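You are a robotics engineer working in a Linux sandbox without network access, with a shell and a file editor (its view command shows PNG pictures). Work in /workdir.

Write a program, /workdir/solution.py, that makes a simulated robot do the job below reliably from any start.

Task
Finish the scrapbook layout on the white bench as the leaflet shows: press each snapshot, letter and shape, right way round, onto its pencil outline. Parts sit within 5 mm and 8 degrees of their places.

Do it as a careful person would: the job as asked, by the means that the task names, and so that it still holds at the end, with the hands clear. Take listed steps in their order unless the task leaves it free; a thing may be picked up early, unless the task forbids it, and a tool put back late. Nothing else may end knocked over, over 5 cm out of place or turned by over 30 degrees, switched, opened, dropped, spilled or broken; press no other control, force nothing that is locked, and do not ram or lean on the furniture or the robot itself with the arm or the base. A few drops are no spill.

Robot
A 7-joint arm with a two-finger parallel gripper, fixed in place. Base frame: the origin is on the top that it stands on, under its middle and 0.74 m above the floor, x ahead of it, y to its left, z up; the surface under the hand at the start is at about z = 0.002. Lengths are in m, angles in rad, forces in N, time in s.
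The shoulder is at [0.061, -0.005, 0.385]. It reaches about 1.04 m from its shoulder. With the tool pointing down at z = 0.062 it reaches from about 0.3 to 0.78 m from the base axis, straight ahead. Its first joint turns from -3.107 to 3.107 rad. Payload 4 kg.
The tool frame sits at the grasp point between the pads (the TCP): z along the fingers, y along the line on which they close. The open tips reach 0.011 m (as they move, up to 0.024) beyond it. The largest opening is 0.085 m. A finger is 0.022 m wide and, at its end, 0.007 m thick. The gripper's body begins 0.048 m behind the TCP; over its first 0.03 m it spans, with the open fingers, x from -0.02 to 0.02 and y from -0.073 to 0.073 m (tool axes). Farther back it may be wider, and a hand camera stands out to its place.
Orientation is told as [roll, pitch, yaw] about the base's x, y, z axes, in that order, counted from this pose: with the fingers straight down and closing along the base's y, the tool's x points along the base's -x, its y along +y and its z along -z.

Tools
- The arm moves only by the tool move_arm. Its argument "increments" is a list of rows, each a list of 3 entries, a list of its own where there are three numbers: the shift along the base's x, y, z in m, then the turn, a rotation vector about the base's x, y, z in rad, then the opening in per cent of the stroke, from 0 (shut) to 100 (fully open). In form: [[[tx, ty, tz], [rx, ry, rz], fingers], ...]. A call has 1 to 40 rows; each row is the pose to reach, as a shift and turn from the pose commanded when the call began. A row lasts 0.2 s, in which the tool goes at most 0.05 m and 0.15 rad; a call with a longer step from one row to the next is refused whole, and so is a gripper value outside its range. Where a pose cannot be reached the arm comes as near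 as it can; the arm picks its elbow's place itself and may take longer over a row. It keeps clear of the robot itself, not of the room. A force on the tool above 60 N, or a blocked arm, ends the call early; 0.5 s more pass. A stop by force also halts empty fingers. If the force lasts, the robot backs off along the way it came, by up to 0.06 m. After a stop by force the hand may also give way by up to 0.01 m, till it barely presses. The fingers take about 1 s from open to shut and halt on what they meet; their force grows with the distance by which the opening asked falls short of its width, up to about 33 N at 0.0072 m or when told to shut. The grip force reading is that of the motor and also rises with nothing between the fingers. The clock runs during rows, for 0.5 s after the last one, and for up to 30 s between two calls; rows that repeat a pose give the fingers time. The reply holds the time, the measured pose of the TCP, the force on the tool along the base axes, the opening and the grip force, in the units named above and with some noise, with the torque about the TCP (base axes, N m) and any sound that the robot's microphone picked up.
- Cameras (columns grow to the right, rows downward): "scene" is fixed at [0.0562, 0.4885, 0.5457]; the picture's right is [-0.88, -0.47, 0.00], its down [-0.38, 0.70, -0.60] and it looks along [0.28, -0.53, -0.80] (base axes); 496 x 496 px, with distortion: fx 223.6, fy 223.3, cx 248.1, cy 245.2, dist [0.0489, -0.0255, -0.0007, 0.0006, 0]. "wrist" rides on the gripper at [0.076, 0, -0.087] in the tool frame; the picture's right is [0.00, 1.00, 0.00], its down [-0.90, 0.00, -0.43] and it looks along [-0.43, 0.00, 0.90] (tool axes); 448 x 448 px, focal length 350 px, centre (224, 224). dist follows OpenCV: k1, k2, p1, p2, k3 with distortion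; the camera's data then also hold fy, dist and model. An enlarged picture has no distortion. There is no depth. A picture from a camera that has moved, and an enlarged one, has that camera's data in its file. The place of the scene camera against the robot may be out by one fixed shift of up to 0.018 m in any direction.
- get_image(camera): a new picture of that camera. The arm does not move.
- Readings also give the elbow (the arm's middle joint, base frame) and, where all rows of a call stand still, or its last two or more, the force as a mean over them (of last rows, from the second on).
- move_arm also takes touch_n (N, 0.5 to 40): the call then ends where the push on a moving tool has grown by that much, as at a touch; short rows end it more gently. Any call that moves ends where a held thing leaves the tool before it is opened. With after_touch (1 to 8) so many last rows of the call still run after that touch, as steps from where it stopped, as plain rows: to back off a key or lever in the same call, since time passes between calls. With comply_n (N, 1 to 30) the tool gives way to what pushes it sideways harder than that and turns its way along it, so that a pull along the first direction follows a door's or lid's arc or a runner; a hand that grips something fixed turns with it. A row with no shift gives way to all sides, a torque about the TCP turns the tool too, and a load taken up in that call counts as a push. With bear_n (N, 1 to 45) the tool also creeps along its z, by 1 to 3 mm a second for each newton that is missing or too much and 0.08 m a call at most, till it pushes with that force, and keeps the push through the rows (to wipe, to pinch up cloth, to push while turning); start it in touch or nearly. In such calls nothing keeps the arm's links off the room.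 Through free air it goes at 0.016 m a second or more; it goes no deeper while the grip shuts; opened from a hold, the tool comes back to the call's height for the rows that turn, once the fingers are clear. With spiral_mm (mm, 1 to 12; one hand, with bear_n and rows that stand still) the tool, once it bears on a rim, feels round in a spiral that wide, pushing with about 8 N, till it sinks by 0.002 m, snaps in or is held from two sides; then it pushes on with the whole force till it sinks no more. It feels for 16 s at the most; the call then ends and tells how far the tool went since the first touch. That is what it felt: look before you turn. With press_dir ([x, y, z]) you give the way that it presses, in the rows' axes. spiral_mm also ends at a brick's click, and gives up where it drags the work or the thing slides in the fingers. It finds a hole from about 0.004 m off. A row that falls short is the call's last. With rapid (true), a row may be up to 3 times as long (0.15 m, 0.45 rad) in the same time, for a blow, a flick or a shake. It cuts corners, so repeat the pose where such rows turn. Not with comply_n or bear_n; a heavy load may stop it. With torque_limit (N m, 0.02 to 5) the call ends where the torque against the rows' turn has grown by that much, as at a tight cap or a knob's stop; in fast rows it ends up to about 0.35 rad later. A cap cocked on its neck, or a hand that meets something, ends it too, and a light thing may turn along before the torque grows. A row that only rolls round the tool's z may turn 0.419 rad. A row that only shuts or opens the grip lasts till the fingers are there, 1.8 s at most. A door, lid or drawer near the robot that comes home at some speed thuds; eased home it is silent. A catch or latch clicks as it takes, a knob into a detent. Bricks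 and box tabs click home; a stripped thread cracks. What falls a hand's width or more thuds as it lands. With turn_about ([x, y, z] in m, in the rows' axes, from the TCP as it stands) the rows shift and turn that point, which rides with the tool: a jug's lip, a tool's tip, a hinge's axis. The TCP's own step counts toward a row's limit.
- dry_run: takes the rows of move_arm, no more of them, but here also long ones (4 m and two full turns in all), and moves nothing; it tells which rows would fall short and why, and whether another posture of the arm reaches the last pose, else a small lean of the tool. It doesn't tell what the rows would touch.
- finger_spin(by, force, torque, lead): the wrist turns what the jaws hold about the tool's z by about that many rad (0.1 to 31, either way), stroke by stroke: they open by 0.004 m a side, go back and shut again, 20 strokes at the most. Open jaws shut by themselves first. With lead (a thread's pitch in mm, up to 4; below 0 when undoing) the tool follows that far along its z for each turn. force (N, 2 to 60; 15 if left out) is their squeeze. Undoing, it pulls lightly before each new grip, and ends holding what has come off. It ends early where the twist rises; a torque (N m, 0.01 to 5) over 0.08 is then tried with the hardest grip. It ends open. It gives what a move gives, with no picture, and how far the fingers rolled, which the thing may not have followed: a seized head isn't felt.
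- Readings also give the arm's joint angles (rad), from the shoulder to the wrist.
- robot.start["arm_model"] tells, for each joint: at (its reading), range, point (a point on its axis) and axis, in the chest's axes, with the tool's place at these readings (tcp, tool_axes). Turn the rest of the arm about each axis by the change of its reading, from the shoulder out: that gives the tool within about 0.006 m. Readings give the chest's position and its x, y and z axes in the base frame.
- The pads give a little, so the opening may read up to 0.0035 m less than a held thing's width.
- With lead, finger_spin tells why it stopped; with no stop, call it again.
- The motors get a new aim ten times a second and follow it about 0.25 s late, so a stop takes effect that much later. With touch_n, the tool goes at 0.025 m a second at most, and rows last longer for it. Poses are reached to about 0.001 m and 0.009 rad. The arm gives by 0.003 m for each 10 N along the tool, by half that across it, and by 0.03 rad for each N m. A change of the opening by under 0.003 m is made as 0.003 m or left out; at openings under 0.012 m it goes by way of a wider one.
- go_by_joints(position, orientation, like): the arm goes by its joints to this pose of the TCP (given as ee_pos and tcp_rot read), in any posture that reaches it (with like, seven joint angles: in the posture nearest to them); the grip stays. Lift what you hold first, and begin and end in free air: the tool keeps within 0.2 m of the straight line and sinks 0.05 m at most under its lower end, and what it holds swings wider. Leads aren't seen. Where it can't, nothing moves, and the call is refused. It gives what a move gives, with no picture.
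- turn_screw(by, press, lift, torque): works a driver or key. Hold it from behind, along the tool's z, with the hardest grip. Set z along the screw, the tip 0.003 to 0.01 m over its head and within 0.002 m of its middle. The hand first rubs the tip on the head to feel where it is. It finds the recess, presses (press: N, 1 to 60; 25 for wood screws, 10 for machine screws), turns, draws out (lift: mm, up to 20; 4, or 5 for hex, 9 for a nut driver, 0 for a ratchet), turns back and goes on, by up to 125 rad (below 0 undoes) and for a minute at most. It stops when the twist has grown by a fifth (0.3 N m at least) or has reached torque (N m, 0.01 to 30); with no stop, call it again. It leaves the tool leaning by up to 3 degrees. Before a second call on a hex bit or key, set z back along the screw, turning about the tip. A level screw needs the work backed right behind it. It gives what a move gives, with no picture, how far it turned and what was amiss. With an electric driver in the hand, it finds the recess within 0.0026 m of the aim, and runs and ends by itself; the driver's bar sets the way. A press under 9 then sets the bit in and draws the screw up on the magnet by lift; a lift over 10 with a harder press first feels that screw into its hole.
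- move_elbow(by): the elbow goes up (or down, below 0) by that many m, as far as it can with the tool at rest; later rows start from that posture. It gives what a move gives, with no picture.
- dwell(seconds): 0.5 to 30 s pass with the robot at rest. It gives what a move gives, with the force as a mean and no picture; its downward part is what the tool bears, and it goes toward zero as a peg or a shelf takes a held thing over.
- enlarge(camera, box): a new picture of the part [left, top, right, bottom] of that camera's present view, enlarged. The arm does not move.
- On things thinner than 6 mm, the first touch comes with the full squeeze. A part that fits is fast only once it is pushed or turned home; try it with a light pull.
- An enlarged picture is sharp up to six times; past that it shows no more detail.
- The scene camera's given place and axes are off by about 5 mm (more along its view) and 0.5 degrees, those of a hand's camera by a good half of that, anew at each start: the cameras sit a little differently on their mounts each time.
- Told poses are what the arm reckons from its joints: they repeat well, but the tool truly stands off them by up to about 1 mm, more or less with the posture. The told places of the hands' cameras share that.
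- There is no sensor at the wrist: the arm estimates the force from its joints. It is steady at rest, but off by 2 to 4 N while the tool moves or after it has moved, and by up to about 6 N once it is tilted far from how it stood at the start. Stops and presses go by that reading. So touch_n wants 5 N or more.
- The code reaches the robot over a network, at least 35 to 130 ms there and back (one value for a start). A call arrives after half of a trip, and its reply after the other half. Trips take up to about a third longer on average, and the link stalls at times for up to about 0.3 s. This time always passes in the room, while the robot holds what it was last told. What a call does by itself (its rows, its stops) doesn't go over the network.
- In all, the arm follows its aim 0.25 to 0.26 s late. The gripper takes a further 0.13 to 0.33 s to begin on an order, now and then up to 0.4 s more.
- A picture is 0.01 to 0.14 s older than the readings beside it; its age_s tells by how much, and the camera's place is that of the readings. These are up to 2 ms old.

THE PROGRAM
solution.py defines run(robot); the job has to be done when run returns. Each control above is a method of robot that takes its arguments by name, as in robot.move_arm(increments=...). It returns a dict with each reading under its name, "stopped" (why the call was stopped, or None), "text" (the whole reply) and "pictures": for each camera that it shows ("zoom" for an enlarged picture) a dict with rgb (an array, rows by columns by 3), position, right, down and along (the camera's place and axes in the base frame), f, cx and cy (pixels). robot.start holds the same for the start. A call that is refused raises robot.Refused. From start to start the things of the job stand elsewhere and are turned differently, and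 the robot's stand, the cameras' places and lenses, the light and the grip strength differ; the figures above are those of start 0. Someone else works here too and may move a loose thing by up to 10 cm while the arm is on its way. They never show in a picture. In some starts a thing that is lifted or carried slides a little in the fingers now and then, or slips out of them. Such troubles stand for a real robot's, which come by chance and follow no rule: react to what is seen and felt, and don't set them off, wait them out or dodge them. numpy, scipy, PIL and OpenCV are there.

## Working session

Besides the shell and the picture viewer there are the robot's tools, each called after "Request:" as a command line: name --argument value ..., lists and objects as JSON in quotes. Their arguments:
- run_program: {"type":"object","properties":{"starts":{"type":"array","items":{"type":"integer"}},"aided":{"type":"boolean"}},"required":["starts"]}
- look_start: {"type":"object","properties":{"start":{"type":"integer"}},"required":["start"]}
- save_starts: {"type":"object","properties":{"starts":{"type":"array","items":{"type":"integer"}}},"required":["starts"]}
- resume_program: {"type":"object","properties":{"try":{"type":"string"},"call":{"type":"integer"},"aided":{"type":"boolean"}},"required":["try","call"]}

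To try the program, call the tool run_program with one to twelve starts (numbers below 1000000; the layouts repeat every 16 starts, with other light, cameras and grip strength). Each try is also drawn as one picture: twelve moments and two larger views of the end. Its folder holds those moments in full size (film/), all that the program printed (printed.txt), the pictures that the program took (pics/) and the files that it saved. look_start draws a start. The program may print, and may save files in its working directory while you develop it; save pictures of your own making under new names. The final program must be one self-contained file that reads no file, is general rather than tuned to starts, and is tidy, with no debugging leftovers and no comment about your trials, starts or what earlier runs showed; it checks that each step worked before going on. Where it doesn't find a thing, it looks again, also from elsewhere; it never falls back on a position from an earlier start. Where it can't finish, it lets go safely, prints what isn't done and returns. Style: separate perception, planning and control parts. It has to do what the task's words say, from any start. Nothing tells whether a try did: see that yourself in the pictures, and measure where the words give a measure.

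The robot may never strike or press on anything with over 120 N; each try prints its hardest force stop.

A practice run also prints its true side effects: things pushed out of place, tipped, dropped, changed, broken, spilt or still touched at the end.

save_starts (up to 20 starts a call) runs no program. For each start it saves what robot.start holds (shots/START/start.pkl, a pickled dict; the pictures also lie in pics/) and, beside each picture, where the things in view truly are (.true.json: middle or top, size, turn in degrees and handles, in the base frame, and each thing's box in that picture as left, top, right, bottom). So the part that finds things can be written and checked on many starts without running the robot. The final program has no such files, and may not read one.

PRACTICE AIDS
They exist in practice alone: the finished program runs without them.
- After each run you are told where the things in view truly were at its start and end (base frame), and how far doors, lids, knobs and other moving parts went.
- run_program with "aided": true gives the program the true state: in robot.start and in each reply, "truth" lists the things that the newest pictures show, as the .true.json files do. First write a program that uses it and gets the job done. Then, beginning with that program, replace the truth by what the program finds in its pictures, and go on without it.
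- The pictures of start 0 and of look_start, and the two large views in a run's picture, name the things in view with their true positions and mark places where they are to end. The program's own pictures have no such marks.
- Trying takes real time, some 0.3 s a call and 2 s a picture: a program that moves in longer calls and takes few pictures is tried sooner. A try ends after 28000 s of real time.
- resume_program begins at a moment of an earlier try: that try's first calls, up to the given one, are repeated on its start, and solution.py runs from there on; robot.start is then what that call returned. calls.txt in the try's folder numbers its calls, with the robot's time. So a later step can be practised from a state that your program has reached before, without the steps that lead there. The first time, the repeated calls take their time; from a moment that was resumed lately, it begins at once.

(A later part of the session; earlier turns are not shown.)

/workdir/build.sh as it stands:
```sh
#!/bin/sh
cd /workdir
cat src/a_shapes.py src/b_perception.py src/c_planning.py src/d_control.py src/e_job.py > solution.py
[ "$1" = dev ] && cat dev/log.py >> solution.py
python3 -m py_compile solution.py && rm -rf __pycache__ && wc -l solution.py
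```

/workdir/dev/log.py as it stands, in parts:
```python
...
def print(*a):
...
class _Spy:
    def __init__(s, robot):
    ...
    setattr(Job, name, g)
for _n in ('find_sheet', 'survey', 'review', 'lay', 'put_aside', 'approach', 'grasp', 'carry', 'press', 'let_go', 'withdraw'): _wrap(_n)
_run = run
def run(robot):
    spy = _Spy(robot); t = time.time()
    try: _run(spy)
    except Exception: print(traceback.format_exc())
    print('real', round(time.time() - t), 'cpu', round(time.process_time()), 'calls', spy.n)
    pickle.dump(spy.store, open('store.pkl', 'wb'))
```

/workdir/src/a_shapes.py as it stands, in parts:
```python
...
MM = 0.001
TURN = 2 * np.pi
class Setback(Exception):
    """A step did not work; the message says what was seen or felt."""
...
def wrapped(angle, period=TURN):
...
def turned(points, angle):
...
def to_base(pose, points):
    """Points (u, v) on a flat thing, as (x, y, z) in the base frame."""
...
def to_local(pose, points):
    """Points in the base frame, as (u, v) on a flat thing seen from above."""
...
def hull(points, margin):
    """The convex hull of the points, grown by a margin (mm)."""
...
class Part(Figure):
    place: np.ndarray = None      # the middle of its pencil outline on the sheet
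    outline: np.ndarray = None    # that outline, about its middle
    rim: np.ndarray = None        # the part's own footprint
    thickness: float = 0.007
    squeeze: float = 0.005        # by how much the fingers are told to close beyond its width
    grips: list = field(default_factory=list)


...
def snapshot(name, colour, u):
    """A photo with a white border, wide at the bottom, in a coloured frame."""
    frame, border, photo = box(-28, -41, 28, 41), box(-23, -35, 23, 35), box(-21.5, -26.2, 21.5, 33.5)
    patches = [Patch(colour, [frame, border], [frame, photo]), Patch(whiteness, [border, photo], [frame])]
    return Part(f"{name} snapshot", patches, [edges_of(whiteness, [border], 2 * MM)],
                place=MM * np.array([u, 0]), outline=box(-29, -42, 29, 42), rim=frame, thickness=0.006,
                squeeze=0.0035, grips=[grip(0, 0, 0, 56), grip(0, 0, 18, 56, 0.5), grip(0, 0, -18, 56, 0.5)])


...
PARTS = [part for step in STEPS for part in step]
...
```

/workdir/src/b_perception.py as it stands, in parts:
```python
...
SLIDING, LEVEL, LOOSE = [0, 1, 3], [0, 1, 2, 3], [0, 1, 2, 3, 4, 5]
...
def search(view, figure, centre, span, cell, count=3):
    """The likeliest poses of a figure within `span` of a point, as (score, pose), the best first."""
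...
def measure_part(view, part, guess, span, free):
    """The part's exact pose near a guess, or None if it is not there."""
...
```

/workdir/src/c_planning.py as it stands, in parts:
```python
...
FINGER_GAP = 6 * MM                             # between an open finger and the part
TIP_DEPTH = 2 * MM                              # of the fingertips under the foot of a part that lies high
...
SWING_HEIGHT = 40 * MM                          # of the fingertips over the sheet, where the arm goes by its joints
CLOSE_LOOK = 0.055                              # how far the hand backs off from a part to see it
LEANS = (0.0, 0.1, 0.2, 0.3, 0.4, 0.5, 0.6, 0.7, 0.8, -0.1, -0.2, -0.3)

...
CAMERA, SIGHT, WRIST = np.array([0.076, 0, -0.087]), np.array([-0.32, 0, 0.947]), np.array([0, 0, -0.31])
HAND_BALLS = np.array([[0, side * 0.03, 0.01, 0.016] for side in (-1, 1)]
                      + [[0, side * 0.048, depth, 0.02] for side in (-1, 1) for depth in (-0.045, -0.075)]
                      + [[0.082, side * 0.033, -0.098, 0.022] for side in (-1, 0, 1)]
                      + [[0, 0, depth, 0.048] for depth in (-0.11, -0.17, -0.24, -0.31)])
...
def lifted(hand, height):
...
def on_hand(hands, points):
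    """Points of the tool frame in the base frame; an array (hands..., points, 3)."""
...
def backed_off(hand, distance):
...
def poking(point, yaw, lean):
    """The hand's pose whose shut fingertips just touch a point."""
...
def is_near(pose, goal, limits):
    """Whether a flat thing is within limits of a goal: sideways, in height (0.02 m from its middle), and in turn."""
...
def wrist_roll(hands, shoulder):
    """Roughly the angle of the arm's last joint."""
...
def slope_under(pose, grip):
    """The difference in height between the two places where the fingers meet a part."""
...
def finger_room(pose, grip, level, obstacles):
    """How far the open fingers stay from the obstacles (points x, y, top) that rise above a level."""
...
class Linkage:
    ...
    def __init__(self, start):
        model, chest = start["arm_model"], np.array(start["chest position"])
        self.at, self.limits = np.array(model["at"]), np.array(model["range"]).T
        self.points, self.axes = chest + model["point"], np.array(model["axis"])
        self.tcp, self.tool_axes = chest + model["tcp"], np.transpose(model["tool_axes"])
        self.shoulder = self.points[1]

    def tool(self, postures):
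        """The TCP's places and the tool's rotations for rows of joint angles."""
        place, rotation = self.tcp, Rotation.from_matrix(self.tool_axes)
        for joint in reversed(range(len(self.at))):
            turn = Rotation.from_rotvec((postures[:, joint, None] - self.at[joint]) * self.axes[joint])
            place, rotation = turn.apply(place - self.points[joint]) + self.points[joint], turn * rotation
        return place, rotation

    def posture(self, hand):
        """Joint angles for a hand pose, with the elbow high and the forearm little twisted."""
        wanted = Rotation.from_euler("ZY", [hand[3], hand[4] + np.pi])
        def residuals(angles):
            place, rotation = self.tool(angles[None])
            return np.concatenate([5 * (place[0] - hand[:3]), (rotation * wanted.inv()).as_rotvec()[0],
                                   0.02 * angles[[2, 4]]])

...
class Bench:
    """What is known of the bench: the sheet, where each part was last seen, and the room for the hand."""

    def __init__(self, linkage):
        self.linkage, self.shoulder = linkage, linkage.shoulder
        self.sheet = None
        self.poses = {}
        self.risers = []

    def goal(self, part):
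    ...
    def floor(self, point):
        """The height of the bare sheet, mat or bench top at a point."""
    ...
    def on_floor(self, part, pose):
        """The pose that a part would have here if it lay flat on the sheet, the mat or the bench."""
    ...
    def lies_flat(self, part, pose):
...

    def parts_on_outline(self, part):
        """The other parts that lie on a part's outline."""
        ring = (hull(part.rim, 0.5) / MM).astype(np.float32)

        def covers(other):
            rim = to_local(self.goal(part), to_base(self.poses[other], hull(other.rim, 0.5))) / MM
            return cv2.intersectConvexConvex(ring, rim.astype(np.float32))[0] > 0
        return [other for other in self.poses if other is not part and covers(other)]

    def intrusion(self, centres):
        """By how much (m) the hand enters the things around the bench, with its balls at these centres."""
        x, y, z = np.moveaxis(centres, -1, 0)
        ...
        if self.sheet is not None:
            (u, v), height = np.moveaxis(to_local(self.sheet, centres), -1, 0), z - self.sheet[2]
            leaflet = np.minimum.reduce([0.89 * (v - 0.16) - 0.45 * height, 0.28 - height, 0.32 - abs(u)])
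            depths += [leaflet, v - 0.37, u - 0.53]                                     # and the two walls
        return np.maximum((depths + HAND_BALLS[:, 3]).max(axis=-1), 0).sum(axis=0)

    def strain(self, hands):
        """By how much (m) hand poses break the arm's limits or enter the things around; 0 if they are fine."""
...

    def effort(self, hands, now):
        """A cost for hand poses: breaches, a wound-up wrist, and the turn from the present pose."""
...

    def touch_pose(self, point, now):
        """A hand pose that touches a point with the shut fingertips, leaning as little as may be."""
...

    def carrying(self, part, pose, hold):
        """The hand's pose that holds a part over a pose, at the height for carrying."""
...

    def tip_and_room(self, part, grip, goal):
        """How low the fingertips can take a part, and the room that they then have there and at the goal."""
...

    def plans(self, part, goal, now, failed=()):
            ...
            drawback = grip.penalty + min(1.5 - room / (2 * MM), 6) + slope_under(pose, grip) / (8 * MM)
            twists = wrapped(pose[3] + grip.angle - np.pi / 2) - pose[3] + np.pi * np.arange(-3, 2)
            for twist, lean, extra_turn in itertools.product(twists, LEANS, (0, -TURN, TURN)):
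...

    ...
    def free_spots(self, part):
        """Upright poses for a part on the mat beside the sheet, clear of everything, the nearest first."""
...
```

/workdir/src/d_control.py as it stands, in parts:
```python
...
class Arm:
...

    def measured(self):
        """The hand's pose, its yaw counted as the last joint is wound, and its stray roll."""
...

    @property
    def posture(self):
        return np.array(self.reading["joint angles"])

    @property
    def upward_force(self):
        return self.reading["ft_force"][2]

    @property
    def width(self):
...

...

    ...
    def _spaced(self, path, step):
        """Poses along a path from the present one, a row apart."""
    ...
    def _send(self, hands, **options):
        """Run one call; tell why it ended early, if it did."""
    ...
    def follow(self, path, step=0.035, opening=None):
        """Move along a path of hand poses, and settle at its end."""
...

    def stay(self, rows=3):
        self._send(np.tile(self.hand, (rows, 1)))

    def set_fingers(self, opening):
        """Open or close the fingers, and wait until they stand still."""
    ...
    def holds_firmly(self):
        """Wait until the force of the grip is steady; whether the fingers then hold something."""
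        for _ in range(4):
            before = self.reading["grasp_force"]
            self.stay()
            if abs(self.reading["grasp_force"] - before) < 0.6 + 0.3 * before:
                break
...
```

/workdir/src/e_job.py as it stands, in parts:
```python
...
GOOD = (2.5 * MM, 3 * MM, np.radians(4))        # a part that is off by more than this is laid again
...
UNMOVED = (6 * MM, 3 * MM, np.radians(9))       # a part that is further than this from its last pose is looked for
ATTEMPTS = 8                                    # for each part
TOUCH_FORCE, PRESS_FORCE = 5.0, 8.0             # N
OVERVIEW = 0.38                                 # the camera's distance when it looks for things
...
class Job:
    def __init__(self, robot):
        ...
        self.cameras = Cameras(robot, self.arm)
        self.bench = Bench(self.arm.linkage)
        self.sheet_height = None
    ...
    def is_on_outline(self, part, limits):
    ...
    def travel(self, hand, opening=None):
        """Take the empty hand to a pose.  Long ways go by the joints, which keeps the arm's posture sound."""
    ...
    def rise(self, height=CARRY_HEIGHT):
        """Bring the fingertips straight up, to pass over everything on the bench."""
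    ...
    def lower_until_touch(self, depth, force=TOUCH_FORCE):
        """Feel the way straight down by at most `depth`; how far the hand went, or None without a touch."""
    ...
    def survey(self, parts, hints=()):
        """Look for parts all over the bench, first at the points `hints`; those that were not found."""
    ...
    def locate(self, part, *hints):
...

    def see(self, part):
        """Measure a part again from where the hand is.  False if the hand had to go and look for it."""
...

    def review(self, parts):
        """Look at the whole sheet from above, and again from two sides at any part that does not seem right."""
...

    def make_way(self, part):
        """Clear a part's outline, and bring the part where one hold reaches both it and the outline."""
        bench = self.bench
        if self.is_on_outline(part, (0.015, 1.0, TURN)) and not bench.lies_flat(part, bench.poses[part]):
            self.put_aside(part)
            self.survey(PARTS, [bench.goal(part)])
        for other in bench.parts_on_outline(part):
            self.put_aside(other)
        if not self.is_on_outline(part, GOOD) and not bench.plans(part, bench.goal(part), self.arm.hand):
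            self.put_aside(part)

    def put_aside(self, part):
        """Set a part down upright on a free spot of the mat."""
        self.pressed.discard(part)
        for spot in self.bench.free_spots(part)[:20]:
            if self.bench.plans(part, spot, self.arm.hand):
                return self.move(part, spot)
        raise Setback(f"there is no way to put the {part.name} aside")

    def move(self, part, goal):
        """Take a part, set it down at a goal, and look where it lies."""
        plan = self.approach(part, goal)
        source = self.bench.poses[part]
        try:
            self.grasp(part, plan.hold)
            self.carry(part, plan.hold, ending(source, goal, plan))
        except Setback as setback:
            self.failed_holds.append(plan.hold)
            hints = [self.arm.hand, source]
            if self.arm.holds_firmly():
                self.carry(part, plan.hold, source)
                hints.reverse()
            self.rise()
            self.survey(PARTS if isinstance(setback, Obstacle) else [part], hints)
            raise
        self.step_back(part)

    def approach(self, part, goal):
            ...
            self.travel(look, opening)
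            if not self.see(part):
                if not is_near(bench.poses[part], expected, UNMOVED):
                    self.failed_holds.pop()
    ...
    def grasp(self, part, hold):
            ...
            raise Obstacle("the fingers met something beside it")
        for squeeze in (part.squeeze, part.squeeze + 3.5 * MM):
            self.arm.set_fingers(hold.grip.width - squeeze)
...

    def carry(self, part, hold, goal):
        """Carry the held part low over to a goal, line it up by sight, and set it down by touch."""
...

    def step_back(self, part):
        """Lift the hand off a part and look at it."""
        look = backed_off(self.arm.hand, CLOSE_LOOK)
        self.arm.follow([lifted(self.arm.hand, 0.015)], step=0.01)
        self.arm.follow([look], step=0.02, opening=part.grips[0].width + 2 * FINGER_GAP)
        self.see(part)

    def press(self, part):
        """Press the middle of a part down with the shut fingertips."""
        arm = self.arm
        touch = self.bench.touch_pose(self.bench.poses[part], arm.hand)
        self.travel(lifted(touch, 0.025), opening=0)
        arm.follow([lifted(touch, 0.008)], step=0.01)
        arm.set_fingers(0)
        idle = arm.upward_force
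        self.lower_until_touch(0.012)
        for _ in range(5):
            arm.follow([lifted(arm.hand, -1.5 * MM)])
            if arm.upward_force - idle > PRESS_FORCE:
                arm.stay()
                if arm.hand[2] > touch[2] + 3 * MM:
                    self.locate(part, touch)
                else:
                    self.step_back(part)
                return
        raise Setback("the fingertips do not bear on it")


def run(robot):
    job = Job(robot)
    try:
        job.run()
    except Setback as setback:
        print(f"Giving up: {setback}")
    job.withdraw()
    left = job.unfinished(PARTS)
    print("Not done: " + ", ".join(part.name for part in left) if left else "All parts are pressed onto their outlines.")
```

Request:
resume_program --try "011_start4" --call 107 --aided true

```text
start 4: the program ran to its end; ended at 190 s after 21 calls; force stops 0; side effects: none; picture: runs/015_start4/film.png
truly, at the start (base frame, m): foam sticker c middle [0.318, 0.411, 0.014], turned -90.0 degrees; foam sticker r middle [0.396, 0.477, 0.014], turned -90.0 degrees; foam sticker o middle [0.24, 0.345, 0.014], turned -90.0 degrees; foam sticker p middle [0.318, 0.477, 0.014], turned -90.0 degrees; foam sticker f middle [0.24, 0.477, 0.014], turned -90.0 degrees; foam sticker u middle [0.396, 0.411, 0.014], turned -90.0 degrees; foam sticker n middle [0.318, 0.345, 0.014], turned -90.0 degrees; teal framed snapshot middle [0.39, -0.162, 0.014], turned -90.0 degrees; pink framed snapshot middle [0.27, -0.115, 0.014], turned -90.0 degrees; green framed snapshot middle [0.27, -0.21, 0.014], turned -90.0 degrees; red foam heart middle [0.237, 0.411, 0.014], turned -90.0 degrees; blue foam flower middle [0.396, 0.345, 0.015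], turned -90.0 degrees; pencil marked layout sheet middle [0.31, 0.12, 0.004], turned -90.0 degrees
truly, at the end (base frame, m): foam sticker c middle [0.318, 0.411, 0.014], turned -90.0 degrees; foam sticker r middle [0.396, 0.477, 0.014], turned -90.0 degrees; foam sticker o middle [0.24, 0.345, 0.014], turned -90.0 degrees; foam sticker p middle [0.318, 0.477, 0.014], turned -90.0 degrees; foam sticker f middle [0.24, 0.477, 0.014], turned -90.0 degrees; foam sticker u middle [0.396, 0.411, 0.014], turned -90.0 degrees; foam sticker n middle [0.318, 0.345, 0.014], turned -90.0 degrees; teal framed snapshot middle [0.39, -0.162, 0.014], turned -90.0 degrees; pink framed snapshot middle [0.284, -0.03, 0.007], turned -90.0 degrees; green framed snapshot middle [0.308, 0.032, 0.007], turned -90.0 degrees; red foam heart middle [0.237, 0.411, 0.014], turned -90.0 degrees; blue foam flower middle [0.396, 0.345, 0.015], turned -90.0 degrees; pencil marked layout sheet middle [0.31, 0.12, 0.004], turned -90.0 degrees; scrapbook layout leaflet middle [0.582, 0.115, 0.133], turned -91.0 degrees
167.5 [0.2783, -0.0478, 0.2874] [1.6, 0.8, -1.0] w0.0 f19.4 
  pic 1 [('teal ', [0.39, -0.162, 0.014], -90.0, 0), ('pink ', [0.284, -0.03, 0.007], -90.0, 0), ('green', [0.308, 0.032, 0.007], -90.0, 0)]
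172.0 [0.2843, -0.0355, 0.1267] [0.7, -1.5, -1.2] w0.0 f18.8 
  pic 2 [('teal ', [0.39, -0.162, 0.014], -90.0, 0), ('pink ', [0.284, -0.03, 0.007], -90.0, 0), ('green', [0.308, 0.032, 0.007], -90.0, 0)]
174.2 [0.286, -0.0358, 0.1099] [1.4, 0.7, 0.1] w0.0 f19.4 
175.4 [0.2862, -0.0357, 0.1101] [1.3, 0.7, 0.2] w0.0 f19.0 
  pic 3 [('teal ', [0.39, -0.162, 0.014], -90.0, 0), ('pink ', [0.284, -0.03, 0.007], -90.0, 0), ('green', [0.308, 0.032, 0.007], -90.0, 0)]
177.4 [0.2869, -0.0518, 0.1019] [2.6, 0.2, -0.3] w0.0 f19.5 
178.7 [0.2871, -0.0519, 0.1021] [2.6, 0.5, -0.4] w0.0 f19.4 
  pic 4 [('teal ', [0.39, -0.162, 0.014], -90.0, 0), ('pink ', [0.284, -0.03, 0.007], -90.0, 0), ('green', [0.308, 0.032, 0.007], -90.0, 0)]
180.1 [0.2865, -0.0518, 0.1217] [-1.1, -0.1, -0.6] w0.0 f19.3 
  pic 5 [('teal ', [0.39, -0.162, 0.014], -90.0, 0), ('pink ', [0.284, -0.03, 0.007], -90.0, 0), ('green', [0.308, 0.032, 0.007], -90.0, 0)]
182.6 [0.287, -0.0515, 0.097] [1.6, -1.0, -1.2] w0.0 f19.4 
184.0 [0.2873, -0.0516, 0.0962] [2.3, -0.5, 0.0] w0.0 f18.2 
  pic 6 [('teal ', [0.39, -0.162, 0.014], -90.0, 0), ('pink ', [0.284, -0.03, 0.007], -90.0, 0), ('green', [0.308, 0.032, 0.007], -90.0, 0)]
186.1 [0.2883, -0.0364, 0.0961] [1.5, 0.5, 0.1] w0.0 f19.1 
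  pic 7 [('teal ', [0.39, -0.162, 0.014], -90.0, 0), ('pink ', [0.284, -0.03, 0.007], -90.0, 0), ('green', [0.308, 0.032, 0.007], -90.0, 0)]
188.6 [0.3164, -0.0368, 0.0957] [2.2, 0.0, -0.3] w0.0 f19.6 
  pic 8 [('teal ', [0.39, -0.162, 0.014], -90.0, 0), ('pink ', [0.284, -0.03, 0.007], -90.0, 0), ('green', [0.308, 0.032, 0.007], -90.0, 0)]
190.1 [0.3162, -0.0366, 0.116] [2.5, -0.5, -1.5] w0.0 f19.0 
  pic 9 [('teal ', [0.39, -0.162, 0.014], -90.0, 0), ('pink ', [0.284, -0.03, 0.007], -90.0, 0), ('green', [0.308, 0.032, 0.007], -90.0, 0)]
```

```bash
cd /workdir && cat > dev/t9.py <<'EOF'
import re, sys, glob
for run in sys.argv[1:]:
    L = open(f'{run}/log.txt').read().split('\n')
    for i, l in enumerate(L):
        if l.startswith('> carry') and 'snapshot' not in l:
            m = re.search(r' w (\S+) (\S+)', L[i-1])
            out = ''; sights = []
            for j in range(i+1, min(i+25, len(L))):
                if L[j].startswith('>'): break
                s = re.search(r'like (\S+) .*dguess (\[.*?\]) (err.*)?', L[j])
                if s: sights.append(s[1] + ' ' + re.sub(' +', ' ', s[2]))
            if m and (float(m[2]) > 8.5 or '-a' in run): print(run[5:], l[8:50], m[1], m[2], sights[:3])
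EOF
python3 dev/t9.py runs/010_start* runs/011_start* | cut -c1-200; grep -c "> carry [lfh]" runs/01[01]_start*/log.txt
```

```text
010_start9 letter U grip 90 twist -6.28 lean 0.6 tip  0.0355 13.4 []
010_start9 heart grip 0 twist -7.85 lean 0.0 tip -2.0 0.0396 15.2 []
011_start1 letter P grip 90 twist -6.28 lean 0.0 tip  0.0405 17.8 ['0.89 [-0.1 0.1 0. 0.7]', '0.16 [ 10.2 -13.6 0. 17.1]']
011_start3 letter P grip 90 twist -6.28 lean 0.0 tip  0.0405 11.1 ['0.91 [-0.5 -0.4 0. -1.4]', '0.98 [ 5.7 1.5 0. -8.5]']
runs/010_start1/log.txt:13
runs/010_start3/log.txt:0
runs/010_start9/log.txt:11
runs/011_start1/log.txt:1
runs/011_start2/log.txt:0
runs/011_start3/log.txt:16
runs/011_start4/log.txt:0
runs/011_start5/log.txt:12
runs/011_start6/log.txt:14
```

```bash
cd /workdir && cp -r src old/src_011 && python3 - <<'EOF'
import re
def sub(path, a, b, count=1):
    s = open(path).read()
    assert s.count(a) >= 1, (path, a)
    open(path, 'w').write(s.replace(a, b, count))
A, P, C, J = 'src/a_shapes.py', 'src/c_planning.py', 'src/d_control.py', 'src/e_job.py'

sub(A, """    squeeze: float = 0.005        # by how much the fingers are told to close beyond its width
""", """    squeeze: float = 0.005        # by how much the fingers are told to close beyond its width
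    hardest_grip: float = 9.0     # N; foam that takes more at that squeeze is jammed between the pads
""")
sub(A, """                squeeze=0.0035, grips=[grip(0, 0, 0, 56), grip(0, 0, 18, 56, 0.5), grip(0, 0, -18, 56, 0.5)])""",
"""                squeeze=0.0035, hardest_grip=np.inf,
                grips=[grip(0, 0, 0, 56), grip(0, 0, 18, 56, 0.5), grip(0, 0, -18, 56, 0.5)])""")

sub(P, """CLOSE_LOOK = 0.055 """, """ELBOW_ROOM = 0.095                              # between the elbow's centre and a wall, with its swivel
CLOSE_LOOK = 0.055 """)
sub(P, """        self.shoulder = self.points[1]

""", """        self.shoulder = self.points[1]
        self.upper_arm, self.forearm = np.linalg.norm(np.diff(self.points[[1, 3, 5]], axis=0), axis=1)

    def elbow(self, wrists):
        \"\"\"Where the elbow stands, high over the line from the shoulder to the wrist's centre.\"\"\"
        span = np.linalg.norm(wrists - self.shoulder, axis=-1, keepdims=True)
        ahead = (wrists - self.shoulder) / span
        up = ([0, 0, 1] - ahead * ahead[..., 2:]) / np.sqrt(1.000001 - ahead[..., 2:] ** 2)
        along = np.clip((self.upper_arm ** 2 - self.forearm ** 2 + span ** 2) / (2 * span), 0, self.upper_arm)
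        return self.shoulder + along * ahead + np.sqrt(self.upper_arm ** 2 - along ** 2) * up

""")
sub(P, """                                   0.02 * angles[[2, 4]]])""", """                                   [0.06 * angles[2], 0.015 * angles[4]]])""")
sub(P, """    def __init__(self, linkage):
        self.linkage, self.shoulder = linkage, linkage.shoulder
""", """    def __init__(self, linkage, scene_camera):
        self.linkage, self.shoulder = linkage, linkage.shoulder
        self.scene_camera = np.array(scene_camera)
""")
s = open(P).read()
a = s.index("    def parts_on_outline(self, part):"); b = s.index("    def strain(self, hands):")
s = s[:a] + '''    def strays_at_outline(self, part):
        """The parts that are off their own outlines and lie on this part's, or too near it for the fingers."""
        zone = (hull(part.rim, 15) / MM).astype(np.float32)

        def is_in_zone(other):
            rim = to_local(self.goal(part), to_base(self.poses[other], hull(other.rim, 0.5))) / MM
            return cv2.intersectConvexConvex(zone, rim.astype(np.float32))[0] > 0
        return [other for other, pose in self.poses.items()
                if other is not part and not is_near(pose, self.goal(other), ASTRAY) and is_in_zone(other)]

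    def intrusion(self, centres):
        """By how much (m) the arm enters the things around the bench, with the hand's balls at these centres."""
        x, y, z = np.moveaxis(centres, -1, 0)
        depths = [np.minimum.reduce([0.13 - x, y + 0.12, 0.24 - y, 0.10 - z]),          # the robot's stand
                  0.05 - np.linalg.norm(centres - self.scene_camera, axis=-1)]
        elbow_depth = 0.0
        if self.sheet is not None:
            (u, v), height = np.moveaxis(to_local(self.sheet, centres), -1, 0), z - self.sheet[2]
            depths.append(np.minimum.reduce([0.89 * (v - 0.16) - 0.45 * height, 0.28 - height, 0.32 - abs(u)]))
            depths.append(self.depth_in_walls(centres))
            elbow_depth = self.depth_in_walls(self.linkage.elbow(centres[..., -1, :])) + ELBOW_ROOM
        return np.maximum((depths + HAND_BALLS[:, 3]).max(axis=-1), 0).sum(axis=0) + np.maximum(elbow_depth, 0)

    def depth_in_walls(self, points):
        """The bench stands in a corner, with one wall to the right of the sheet and one behind the leaflet."""
        return (to_local(self.sheet, points) - [0.53, 0.37]).max(axis=-1)

''' + s[b:]
s = s.replace('''            depths.append(np.minimum.reduce([0.89 * (v - 0.16) - 0.45 * height, 0.28 - height, 0.32 - abs(u)]))
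            depths.append(self.depth_in_walls(centres))
''', '''            leaflet = np.minimum.reduce([0.89 * (v - 0.16) - 0.45 * height, 0.28 - height, 0.32 - abs(u)])
            depths += [leaflet, self.depth_in_walls(centres)]
''')
a = s.index("    def touch_pose(self, point, now):"); b = s.index("    def carrying(self")
s = s[:a] + '''    def touch_pose(self, point, now, slide=np.zeros(5)):
        """A hand pose that touches a point with the shut fingertips, and can slide on, leaning as little as may be."""
        hands = np.array([poking(point, yaw, lean) for yaw in now[3] + np.arange(-30, 31) / 5 for lean in LEANS])
        costs = self.effort(hands, now) + 1000 * (self.strain(lifted(hands, 0.025)) + self.strain(hands + slide))
        costs += np.maximum(hands[:, 4], -3 * hands[:, 4]) + 0.5 * abs(hands[:, 3] - now[3])
        return hands[costs.argmin()]

''' + s[b:]
a = s.index("    def tip_and_room(self"); b = s.index("            twists = wrapped(")
s = s[:a] + '''    def tip_and_room(self, part, pose, grip, obstacles):
        """How low the fingertips can take a part at a pose, and the room that they then have (3 mm is ample)."""
        foot = to_base(pose, grip.centre)[2] - part.thickness
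        tips = np.linspace(-TIP_DEPTH - slope_under(pose, grip) / 2, MM, 5)
        tips = np.maximum(tips, self.floor(pose) + 0.4 * MM - foot)
        rooms = [min(finger_room(pose, grip, foot + tip - 0.3 * MM, obstacles), 3 * MM) for tip in tips]
        return tips[np.argmax(rooms)], max(rooms)

    def room(self, part, pose, obstacles):
        return max(self.tip_and_room(part, pose, grip, obstacles)[1] for grip in part.grips)

    def is_hemmed_in(self, part):
        return self.room(part, self.poses[part], self.obstacles(but=part)) < 0

    def way_out(self, part):
        """A short slide of the hand, after which a part lies flat on the mat with room for the fingers."""
        pose, obstacles = self.poses[part], self.obstacles(but=part)

        def covered(shift):
            return (abs(to_local(pose, obstacles[:, :2] - shift)) < part.rim.max(axis=0)).all(axis=1)

        def cost(shift):
            end = self.on_floor(part, pose + np.append(shift, np.zeros(4)))
            run_over = np.any([covered(share * shift) for share in np.linspace(0.1, 1, 10)], axis=0) & ~covered(0)
            off_mat = np.maximum(abs(to_local(self.sheet, end)) - [0.37, 0.125], 0).sum()
            return (np.linalg.norm(shift) + 3 * MM * (run_over | covered(1.2 * shift) & covered(shift)).sum()
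                    + 10 * off_mat - 20 * self.room(part, end, obstacles))
        shifts = [turned([length, 0], pose[3] + angle)
                  for length in (0.015, 0.025, 0.04, 0.06, 0.08, 0.1) for angle in TURN / 16 * np.arange(16)]
        return np.append(min(shifts, key=cost), np.zeros(3))

    def plans(self, part, goal, now, failed=()):
        """The ways to move a part to a goal that the arm can reach and the fingers have room for, best first."""
        pose, obstacles, ranked = self.poses[part], self.obstacles(but=part), []
        for grip in part.grips:
            tip, room = self.tip_and_room(part, pose, grip, obstacles)
            room = min(room, self.tip_and_room(part, goal, grip, obstacles)[1])
            if room < -MM:
                continue
            drawback = grip.penalty + 1.5 - room / (2 * MM) + slope_under(pose, grip) / (8 * MM)
''' + s[b:]
s = s.replace('''LEANS = (0.0,''', '''ASTRAY = (8 * MM, 3 * MM, np.radians(15))       # a part that is further off its outline is in the way of others
LEANS = (0.0,''')
open(P, 'w').write(s)

sub(C, """    @property
    def is_gripping(self):
        return self.reading["grasp_force"] > 0.7 and self.width > 0.015
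""", """    @property
    def grip_force(self):
        return self.reading["grasp_force"]

    @property
    def is_gripping(self):
        return self.grip_force > 0.7 and self.width > 0.015
""")
sub(C, """            before = self.reading["grasp_force"]
            self.stay()
            if abs(self.reading["grasp_force"] - before) < 0.6 + 0.3 * before:""", """            before = self.grip_force
            self.stay()
            if abs(self.grip_force - before) < 0.6 + 0.3 * before:""")
sub(C, """    def stay(self, rows=3):""", """    def wipe_towards(self, hand, force):
        \"\"\"Move slowly toward a pose while the fingertips bear down with a force.\"\"\"
        self._send(self._spaced([hand], 4 * MM), bear_n=force)
        self.hand, self.roll = self.measured()

    def stay(self, rows=3):""")

sub(J, "Bench(self.arm.linkage)", 'Bench(self.arm.linkage, robot.start["pictures"]["scene"]["position"])')
sub(J, "TOUCH_FORCE, PRESS_FORCE = 5.0, 8.0             # N", "TOUCH_FORCE, DRAG_FORCE, PRESS_FORCE = 5.0, 6.0, 8.0    # N")
s = open(J).read()
a = s.index("    def see(self, part):"); b = s.index("    def review(self")
s = s[:a] + '''    def is_unmoved(self, part):
        """Measure a part again from where the hand is; False if it is not about where it was."""
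        last = self.bench.poses[part]
        pose = measure_part(self.cameras.hand(), part, last, 0.012, SLIDING)
        if pose is None or not is_near(pose, last, UNMOVED):
            return False
        self.bench.poses[part] = pose
        return True

''' + s[b:]
s = s.replace('''            if not self.see(part):
''', '''            if not self.is_unmoved(part):
                self.locate(part, expected)
''')
a = s.index("    def make_way(self, part):"); b = s.index("    def move(self, part, goal):")
s = s[:a] + '''    def make_way(self, part):
        """Clear a part's outline, and bring the part where one hold reaches both it and the outline."""
        bench = self.bench
        if self.is_on_outline(part, (0.015, 1.0, TURN)) and not bench.lies_flat(part, bench.poses[part]):
            self.put_aside(part)
            self.survey(PARTS, [bench.goal(part)])
        for other in bench.strays_at_outline(part):
            self.put_aside(other)
        if not self.is_on_outline(part, GOOD):
            self.free(part)
            if not bench.plans(part, bench.goal(part), self.arm.hand):
                self.put_aside(part)

    def put_aside(self, part):
        """Set a part down upright on a free spot of the mat."""
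        self.pressed.discard(part)
        self.free(part)
        for spot in self.bench.free_spots(part)[:20]:
            if self.bench.plans(part, spot, self.arm.hand):
                return self.move(part, spot)
        raise Setback(f"there is no way to put the {part.name} aside")

    def free(self, part):
        """If the fingers have no room beside a part, draw it into the open with the fingertips on its face."""
        for _ in range(3):
            if not self.bench.is_hemmed_in(part):
                return
            slide = self.bench.way_out(part)
            self.touch(part, slide)
            self.arm.wipe_towards(self.arm.hand + slide, DRAG_FORCE)
            self.rise()
            self.locate(part, self.bench.poses[part][:2] + slide[:2])
        if self.bench.is_hemmed_in(part):
            raise Setback(f"the {part.name} cannot be drawn into the open")

''' + s[b:]
a = s.index("        for squeeze in (part.squeeze, part.squeeze + 3.5 * MM):"); b = s.index("    def carry(self")
s = s[:a] + '''        self.close_on(part, hold.grip)

    def close_on(self, part, grip):
        """Close the fingers on a part: anew if they jam on it, and further if they do not hold it."""
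        squeeze = part.squeeze
        for limit in (part.hardest_grip, part.hardest_grip, np.inf):
            self.arm.set_fingers(grip.width - squeeze)
            if not self.arm.holds_firmly():
                squeeze = part.squeeze + 3.5 * MM
            elif self.arm.grip_force < limit * squeeze / part.squeeze:
                return
            self.arm.set_fingers(grip.width + 2 * FINGER_GAP)
        raise Setback("the fingers closed on nothing")

''' + s[b:]
a = s.index("    def step_back(self, part):"); b = s.index("def run(robot):")
s = s[:a] + '''    def step_back(self, part):
        """Lift the hand off a part and look at it.  One that clings to a finger falls off after a pinch."""
        look, opening = backed_off(self.arm.hand, CLOSE_LOOK), part.grips[0].width + 2 * FINGER_GAP
        self.arm.follow([lifted(self.arm.hand, 0.015)], step=0.01)
        self.arm.follow([look], step=0.02, opening=opening)
        if not self.is_unmoved(part):
            self.arm.set_fingers(0)
            self.arm.set_fingers(opening)
            self.locate(part, self.bench.poses[part])

    def touch(self, part, slide=np.zeros(5)):
        """Set the shut fingertips on the middle of a part; the pose at which they were to meet it."""
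        hand = self.bench.touch_pose(self.bench.poses[part], self.arm.hand, slide)
        self.travel(lifted(hand, 0.025), opening=0)
        self.arm.follow([lifted(hand, 0.008)], step=0.01)
        self.arm.set_fingers(0)
        idle = self.arm.upward_force
        self.lower_until_touch(0.012)
        return hand, idle

    def press(self, part):
        """Press the middle of a part down with the shut fingertips."""
        arm = self.arm
        touch, idle = self.touch(part)
        for _ in range(5):
            arm.follow([lifted(arm.hand, -1.5 * MM)])
            if arm.upward_force - idle > PRESS_FORCE:
                arm.stay()
                if arm.hand[2] > touch[2] + 3 * MM:
                    self.locate(part, touch)
                else:
                    self.step_back(part)
                return
        raise Setback("the fingertips do not bear on it")


''' + s[b:]
s = s.replace('''"""Set the shut fingertips on the middle of a part; the pose at which they were to meet it."""''', '''"""Set the shut fingertips on a part's middle; the pose in which they were to meet it, and the idle force."""''')
open(J, 'w').write(s)
s = open('dev/log.py').read()
s = s.replace("'put_aside', 'approach'", "'put_aside', 'touch', 'approach'")
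open('dev/log.py', 'w').write(s)
EOF
./build.sh && cat dev/t4.py && grep -n "hints\[0\]\|point\[:2\]" src/e_job.py
```

```text
1461 solution.py
import time,pickle
exec(open('solution.py').read().split('# ---- development')[0])
np.set_printoptions(precision=3,suppress=True,linewidth=200)
Q=dict(C=(-291,8),R=(-357,86),O=(-225,-70),P=(-357,8),F=(-357,-70),U=(-291,86),N=(-225,8),heart=(-291,-73),flower=(-225,86),teal=(282,80),pink=(235,-40),green=(330,-40))
key=lambda p:p.name.replace('letter ','').replace(' snapshot','')
for k,S in ((0,[0.31,0.12,0.004,-np.pi/2]),(1,[0.31,0.17,0.004,-np.pi/2]),(9,[0.31,0.02,0.004,-np.pi/2]),(3,[0.375,-0.064,0.004,-2.356])):
    st=pickle.load(open(f'shots/{k}/start.pkl','rb')); L=Linkage(st)
    b=Bench(L); b.sheet=S=level_pose(S,S[3])
    for p in PARTS: b.poses[p]=level_pose(to_base(raised(S,0.007+p.thickness),MM*np.array(Q[key(p)])),S[3])
    b.note_risers(); now=np.array(st['ee_pos']+[0,0]); q=np.array(st['joint angles']); print('SHEET',S)
    def go(v):
        global now,q
        t=time.time(); w=b.swings(q,now,v); legs=list(zip([q]+w,w)); now=v; q=w[-1]
        return f'legs {len(w)} strain {max(b.swing_strain(*l) for l in legs)*1e3:.1f} rad {sum(abs(l[1]-l[0]).max() for l in legs):.1f} q {q.round(2)} ikerr {np.linalg.norm(L.tool(q[None])[0][0]-v[:3])*1e3:.1f} cpu {time.time()-t:.1f}'
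    for d in (OVERVIEW,0.21):
        v=b.viewpoint(S,d,now); print(' view',v,b.strain(v),go(v))
    y=now[3]
    for u in (-0.09,0.09):
        v=b.viewpoint(to_base(S,[u,0]),0.23,now,other_yaw=y); print(' view',v,b.strain(v),go(v))
    for i,s_ in enumerate(STATIONS):
        v=b.viewpoint(to_base(S,s_),OVERVIEW,now); r=go(v); c=on_hand(v,CAMERA)[0]
        if i<3 or 'legs 1 strain 0.0' not in r: print(' station',s_,v,b.strain(v),r)
        v=b.viewpoint(to_base(S,s_),OVERVIEW,now,other_camera=c); r=go(v)
        if i<3 or 'legs 1 strain 0.0' not in r: print('  second',s_,v,b.strain(v),np.linalg.norm(on_hand(v,CAMERA)[0]-c).round(3),r)
    for p in PARTS:
        t=time.time(); pl=b.plans(p,b.goal(p),now); t=time.time()-t
        if not pl: print(p.name,'NONE'); continue
        h=pl[0].hold; path=b.whole_path(p,b.goal(p),pl[0]); look=backed_off(path[0],CLOSE_LOOK)
        tp=b.touch_pose(b.goal(p),backed_off(path[-1],CLOSE_LOOK))
        print(key(p),'grip',round(np.degrees(h.grip.angle)),'yaw',path[0][3].round(2),path[-1][3].round(2),'lean',h.lean,'tip',round(h.tip*1e3,1),'roll',wrist_roll(path[[0,-1]],b.shoulder).round(1),'strain',(b.strain(path).max()*1e3).round(1),'press',tp[3:],go(look))
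        now=backed_off(tp,CLOSE_LOOK); q=L.posture(now); b.poses[p]=b.goal(p)
166:            stations.sort(key=lambda station: np.linalg.norm((station - hints[0][:3])[:2]))
169:                found = self.find_near(missing, np.append(point[:2], self.bench.sheet[2] + 0.01))
```

```bash
cd /workdir && sed -i 's/np.linalg.norm((station - hints\[0\]\[:3\])\[:2\])/np.linalg.norm(station[:2] - hints[0][:2])/' src/e_job.py && ./build.sh && python3 - <<'EOF'
s = open('dev/t4.py').read()
s = s.replace("b=Bench(L);", "b=Bench(L,st['pictures']['scene']['position']);")
s = s.replace("q {q.round(2)} ikerr", "q {q.round(1)} sw {swivel(q):.2f} ikerr").replace(" cpu {time.time()-t:.1f}", "")
s = s.replace("    def go(v):", """    def swivel(q):
        pts=[]
        for j in (3,5):
            p=L.points[j]
            for k in reversed(range(j)): p=Rotation.from_rotvec((q[k]-L.at[k])*L.axes[k]).apply(p-L.points[k])+L.points[k]
            pts.append(p)
        return np.linalg.norm(pts[0]-L.elbow(pts[1]))
    def go(v):""")
s = s.replace("if i<3 or 'legs 1 strain 0.0' not in r","if 'strain 0.0' not in r or b.strain(v)>0").replace("print(' view',v,b.strain(v),go(v))","r=go(v); 'strain 0.0' in r or print(' view',v,b.strain(v),r)")
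s = s.replace("'roll',wrist_roll(path[[0,-1]],b.shoulder).round(1),","'elb',(b.depth_in_walls(L.elbow(on_hand(path,WRIST)[:,0])).max()+0.53).round(2),")
open('dev/t4.py','w').write(s)
EOF
python3 dev/t4.py | sed -E 's/ +/ /g' | cut -c1-190
```

```text
1461 solution.py
SHEET [ 0.31 0.12 0.004 -1.571 0. 0. ]
green grip 0 yaw -3.14 -3.14 lean 0.0 tip -2.0 elb 0.35 strain 0.0 press [-3.142 0. ] legs 1 strain 0.0 rad 2.3 q [-0.8 0.7 0. 2.4 0. 0.1 0.8] sw 0.01 ikerr 0.0
pink grip 0 yaw -3.14 -3.14 lean -0.1 tip -2.0 elb 0.26 strain 0.0 press [-3.142 0. ] legs 1 strain 0.0 rad 0.5 q [-0.4 0.7 0. 2.4 0.1 0.1 0.3] sw 0.00 ikerr 0.0
teal grip 0 yaw -3.14 -3.14 lean 0.0 tip -2.0 elb 0.27 strain 0.0 press [-3.142 0. ] legs 1 strain 0.0 rad 0.9 q [-0.5 0.7 0. 2.1 0. 0.3 0.5] sw 0.01 ikerr 0.0
P grip 90 yaw -1.57 -1.57 lean 0.0 tip -2.0 elb 0.22 strain 0.0 press [-1.571 0. ] legs 1 strain 0.0 rad 1.2 q [1.1 0.9 0. 1.5 0. 0.7 0.5] sw 0.01 ikerr 0.0
O grip 90 yaw -1.57 -1.57 lean 0.0 tip -2.0 elb 0.22 strain 0.0 press [-1.571 0. ] legs 1 strain 0.0 rad 0.8 q [1.1 0.7 0. 2.1 0. 0.3 0.5] sw 0.01 ikerr 0.0
R grip 90 yaw -1.57 -1.57 lean 0.0 tip -2.0 elb 0.2 strain 0.0 press [-1.571 0. ] legs 1 strain 0.0 rad 0.8 q [1. 1. 0. 1.3 0. 0.8 0.6] sw 0.01 ikerr 0.0
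C grip 90 yaw -1.57 -1.57 lean 0.0 tip -2.0 elb 0.19 strain 0.0 press [-1.571 0. ] legs 1 strain 0.0 rad 0.5 q [1. 0.9 0. 1.7 0. 0.6 0.6] sw 0.01 ikerr 0.0
N grip 90 yaw -4.71 -4.71 lean 0.6 tip -2.0 elb 0.13 strain 0.0 press [-4.712 0.7 ] legs 2 strain 0.0 rad 3.9 q [ 1.1 1.2 0. 1.2 0.2 1.4 -2.8] sw 0.01 ikerr 0.0
U grip 90 yaw -4.71 -4.71 lean 0.5 tip -2.0 elb 0.12 strain 0.0 press [-4.712 0.5 ] legs 2 strain 0.0 rad 1.8 q [ 1.1 1.3 0. 0.8 0.2 1.5 -2.7] sw 0.01 ikerr 0.0
F grip 90 yaw -4.71 -4.71 lean 0.4 tip -2.0 elb 0.1 strain 0.0 press [-4.712 0.4 ] legs 2 strain 0.0 rad 1.6 q [ 1.3 1.2 0. 1. 0.1 1.4 -2.9] sw 0.01 ikerr 0.0
flower grip 0 yaw -3.14 -3.14 lean 0.0 tip -2.0 elb 0.15 strain 0.0 press [-3.142 0. ] legs 1 strain 0.0 rad 2.2 q [ 0.8 0.8 0. 1.7 0. 0.6 -0.8] sw 0.01 ikerr 0.0
heart grip 0 yaw -3.14 -3.14 lean 0.0 tip -2.0 elb 0.24 strain 0.0 press [-3.142 0. ] legs 1 strain 0.0 rad 0.6 q [ 1.1 0.8 0. 1.9 0. 0.5 -1.1] sw 0.01 ikerr 0.0
SHEET [ 0.31 0.17 0.004 -1.571 0. 0. ]
green grip 0 yaw -3.14 -3.14 lean 0.0 tip -2.0 elb 0.37 strain 0.0 press [-3.142 0. ] legs 1 strain 0.0 rad 1.2 q [-0.7 0.7 0. 2.5 -0. -0. 0.7] sw 0.01 ikerr 0.0
pink grip 0 yaw -3.14 -3.14 lean -0.2 tip -2.0 elb 0.25 strain 0.0 press [-3.142 0. ] legs 1 strain 0.0 rad 0.5 q [-0.2 0.7 0. 2.4 0.1 0.3 0.1] sw 0.01 ikerr 0.0
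teal grip 0 yaw -3.14 -3.14 lean 0.0 tip -2.0 elb 0.28 strain 0.0 press [-3.142 0. ] legs 1 strain 0.0 rad 0.9 q [-0.3 0.7 0. 2.2 0. 0.2 0.3] sw 0.01 ikerr 0.0
P grip 90 yaw -1.57 -1.57 lean 0.0 tip -2.0 elb 0.22 strain 0.0 press [-1.571 0. ] legs 1 strain 0.0 rad 1.3 q [ 1.1 1. -0. 1.3 -0. 0.8 0.5] sw 0.00 ikerr 0.0
O grip 90 yaw -1.57 -1.57 lean 0.0 tip -2.0 elb 0.21 strain 0.0 press [-1.571 0. ] legs 1 strain 0.0 rad 0.7 q [1.1 0.8 0. 1.9 0. 0.4 0.4] sw 0.00 ikerr 0.0
R grip 90 yaw -1.57 -1.57 lean 0.0 tip -2.0 elb 0.19 strain 0.0 press [-1.571 0. ] legs 1 strain 0.0 rad 0.9 q [ 1. 1.1 -0. 1.1 -0. 0.9 0.6] sw 0.00 ikerr 0.0
C grip 90 yaw -1.57 -1.57 lean 0.0 tip -2.0 elb 0.18 strain 0.0 press [-1.571 0. ] legs 1 strain 0.0 rad 0.5 q [1.1 0.9 0. 1.6 0. 0.7 0.5] sw 0.00 ikerr 0.0
N grip 90 yaw -4.71 -4.71 lean 0.5 tip -2.0 elb 0.11 strain 0.0 press [-4.712 0.5 ] legs 1 strain 0.0 rad 3.7 q [ 1.2 1.2 0. 1.1 0.2 1.4 -2.8] sw 0.00 ikerr 0.0
U grip 90 yaw -4.71 -4.71 lean 0.4 tip -2.0 elb 0.12 strain 0.0 press [-4.712 0.4 ] legs 2 strain 0.0 rad 1.9 q [ 1.1 1.3 0. 0.7 0.2 1.5 -2.7] sw 0.00 ikerr 0.0
F grip 90 yaw -1.57 -1.57 lean -0.2 tip -2.0 elb 0.1 strain 0.0 press [-1.571 -0.3 ] legs 2 strain 0.0 rad 3.3 q [1.3 1.1 0. 1.1 0.1 1.1 0.3] sw 0.00 ikerr 0.0
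flower grip 0 yaw -3.14 -3.14 lean 0.0 tip -2.0 elb 0.14 strain 0.0 press [-3.142 0. ] legs 1 strain 0.0 rad 1.0 q [ 0.9 0.9 0. 1.6 0. 0.6 -0.9] sw 0.01 ikerr 0.0
heart grip 0 yaw -3.14 -3.14 lean 0.0 tip -2.0 elb 0.24 strain 0.0 press [-3.142 0. ] legs 1 strain 0.0 rad 0.7 q [ 1.2 0.9 0. 1.7 0. 0.6 -1.2] sw 0.00 ikerr 0.0
SHEET [ 0.31 0.02 0.004 -1.571 0. 0. ]
green grip 0 yaw -3.14 -3.14 lean 0.0 tip -2.0 elb 0.29 strain 0.0 press [-3.142 0. ] legs 1 strain 0.0 rad 1.0 q [-1. 0.7 0. 2.1 0. 0.3 1. ] sw 0.01 ikerr 0.0
pink grip 0 yaw -3.14 -3.14 lean -0.1 tip -2.0 elb 0.25 strain 0.0 press [-3.142 -0.1 ] legs 1 strain 0.0 rad 0.4 q [-0.7 0.7 0. 2.3 0.2 0.2 0.5] sw 0.00 ikerr 0.0
teal grip 0 yaw -3.14 -3.14 lean 0.0 tip -2.0 elb 0.23 strain 0.0 press [-3.142 0. ] legs 1 strain 0.0 rad 0.7 q [-0.7 0.8 0. 2. 0. 0.4 0.7] sw 0.01 ikerr 0.0
P grip 90 yaw -1.57 -1.57 lean 0.0 tip -2.0 elb 0.24 strain 0.0 press [-1.571 0. ] legs 1 strain 0.0 rad 1.0 q [1. 0.8 0. 1.8 0. 0.5 0.6] sw 0.00 ikerr 0.0
O grip 90 yaw -1.57 -1.57 lean 0.0 tip -2.0 elb 0.24 strain 0.0 press [-1.571 0. ] legs 1 strain 0.0 rad 0.9 q [0.9 0.7 0. 2.3 0. 0.1 0.6] sw 0.01 ikerr 0.0
R grip 90 yaw -1.57 -1.57 lean 0.0 tip -2.0 elb 0.23 strain 0.0 press [-1.571 0. ] legs 1 strain 0.0 rad 0.7 q [0.8 0.9 0. 1.6 0. 0.6 0.7] sw 0.00 ikerr 0.0
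C grip 90 yaw -1.57 -1.57 lean 0.0 tip -2.0 elb 0.22 strain 0.0 press [-1.571 0. ] legs 1 strain 0.0 rad 0.6 q [0.9 0.8 0. 2. 0. 0.4 0.7] sw 0.00 ikerr 0.0
N grip 90 yaw -1.57 -1.57 lean 0.4 tip -2.0 elb 0.32 strain 0.0 press [-1.571 0.5 ] legs 1 strain 0.0 rad 1.0 q [ 0.3 0.8 -0.1 2.4 1. -0.4 0.2] sw 0.02 ikerr 0.1
U grip 90 yaw -1.57 -1.57 lean 0.6 tip -2.0 elb 0.34 strain 0.0 press [-1.571 0.6 ] legs 2 strain 0.0 rad 3.2 q [ 0.3 0.9 -0. 2.2 1.4 -0.6 -0.1] sw 0.01 ikerr 0.1
F grip 90 yaw -4.71 -4.71 lean 0.7 tip -2.0 elb 0.13 strain 0.0 press [-4.712 0.7 ] legs 2 strain 0.0 rad 6.0 q [ 1.3 1.3 0. 1. 0.2 1.6 -2.9] sw 0.00 ikerr 0.0
flower grip 0 yaw 0.0 0.0 lean 0.3 tip -2.0 elb 0.23 strain 0.0 press [0. 0.3] legs 2 strain 0.0 rad 5.8 q [ 0.5 0.9 -0. 1.6 -0.2 0.9 2.8] sw 0.01 ikerr 0.0
heart grip 0 yaw -3.14 -3.14 lean 0.0 tip -2.0 elb 0.24 strain 0.0 press [-3.142 0. ] legs 1 strain 0.0 rad 4.1 q [ 1. 0.7 0. 2.2 0. 0.3 -1. ] sw 0.01 ikerr 0.0
SHEET [ 0.375 -0.064 0.004 -2.356 0. 0. ]
green grip 0 yaw -3.93 -3.93 lean 0.0 tip -2.0 elb 0.36 strain 0.0 press [-3.927 0. ] legs 1 strain 0.0 rad 1.2 q [-1.4 0.7 -0. 2.4 -0. 0. 0.6] sw 0.01 ikerr 0.0
pink grip 0 yaw -3.93 -3.93 lean -0.1 tip -2.0 elb 0.25 strain 0.0 press [-3.927 0. ] legs 1 strain 0.0 rad 0.5 q [-1. 0.7 0. 2.4 0.1 0.1 0.2] sw 0.00 ikerr 0.0
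teal grip 0 yaw -3.93 -3.93 lean 0.0 tip -2.0 elb 0.27 strain 0.0 press [-3.927 0. ] legs 1 strain 0.0 rad 0.9 q [-1.1 0.7 -0. 2.1 -0. 0.3 0.3] sw 0.01 ikerr 0.0
P grip 90 yaw -2.36 -2.36 lean 0.0 tip -2.0 elb 0.2 strain 0.0 press [-2.356 0. ] legs 1 strain 0.0 rad 1.3 q [0.3 1. 0. 1.2 0. 0.9 0.5] sw 0.01 ikerr 0.0
O grip 90 yaw -2.36 -2.36 lean 0.0 tip -2.0 elb 0.19 strain 0.0 press [-2.356 0. ] legs 1 strain 0.0 rad 0.7 q [ 0.3 0.8 -0. 1.9 -0. 0.5 0.5] sw 0.01 ikerr 0.0
R grip 90 yaw -2.36 -2.36 lean 0.0 tip -2.0 elb 0.18 strain 0.0 press [-2.356 0. ] legs 1 strain 0.0 rad 0.9 q [0.2 1.1 0. 1. 0. 1. 0.6] sw 0.01 ikerr 0.0
C grip 90 yaw -2.36 -2.36 lean 0.0 tip -2.0 elb 0.17 strain 0.0 press [-2.356 0. ] legs 1 strain 0.0 rad 0.5 q [0.3 0.9 0. 1.5 0. 0.7 0.5] sw 0.01 ikerr 0.0
N grip 90 yaw -5.5 -5.5 lean 0.4 tip -2.0 elb 0.12 strain 0.0 press [-5.498 0.4 ] legs 1 strain 0.0 rad 3.7 q [ 0.3 1.1 0. 1.2 0.2 1.2 -2.8] sw 0.01 ikerr 0.0
U grip 90 yaw -5.5 -5.5 lean 0.3 tip -2.0 elb 0.11 strain 0.0 press [-5.498 0.3 ] legs 2 strain 0.0 rad 1.8 q [ 0.2 1.2 0. 0.8 0.2 1.4 -2.6] sw 0.01 ikerr 0.0
F grip 90 yaw -2.36 -2.36 lean -0.2 tip -2.0 elb 0.09 strain 0.0 press [-2.356 -0.2 ] legs 2 strain 0.0 rad 3.3 q [0.5 1.1 0. 1. 0.1 1.2 0.3] sw 0.01 ikerr 0.0
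flower grip 0 yaw -3.93 -3.93 lean 0.0 tip -2.0 elb 0.13 strain 0.0 press [-3.927 0. ] legs 1 strain 0.0 rad 1.1 q [ 0.1 0.9 0. 1.5 0. 0.7 -0.8] sw 0.01 ikerr 0.0
heart grip 0 yaw -3.93 -3.93 lean 0.0 tip -2.0 elb 0.22 strain 0.0 press [-3.927 0. ] legs 1 strain 0.0 rad 0.7 q [ 0.4 0.9 0. 1.6 0. 0.6 -1.2] sw 0.01 ikerr 0.0
```

```bash
cd /workdir && ./build.sh dev
```

```text
1536 solution.py
```

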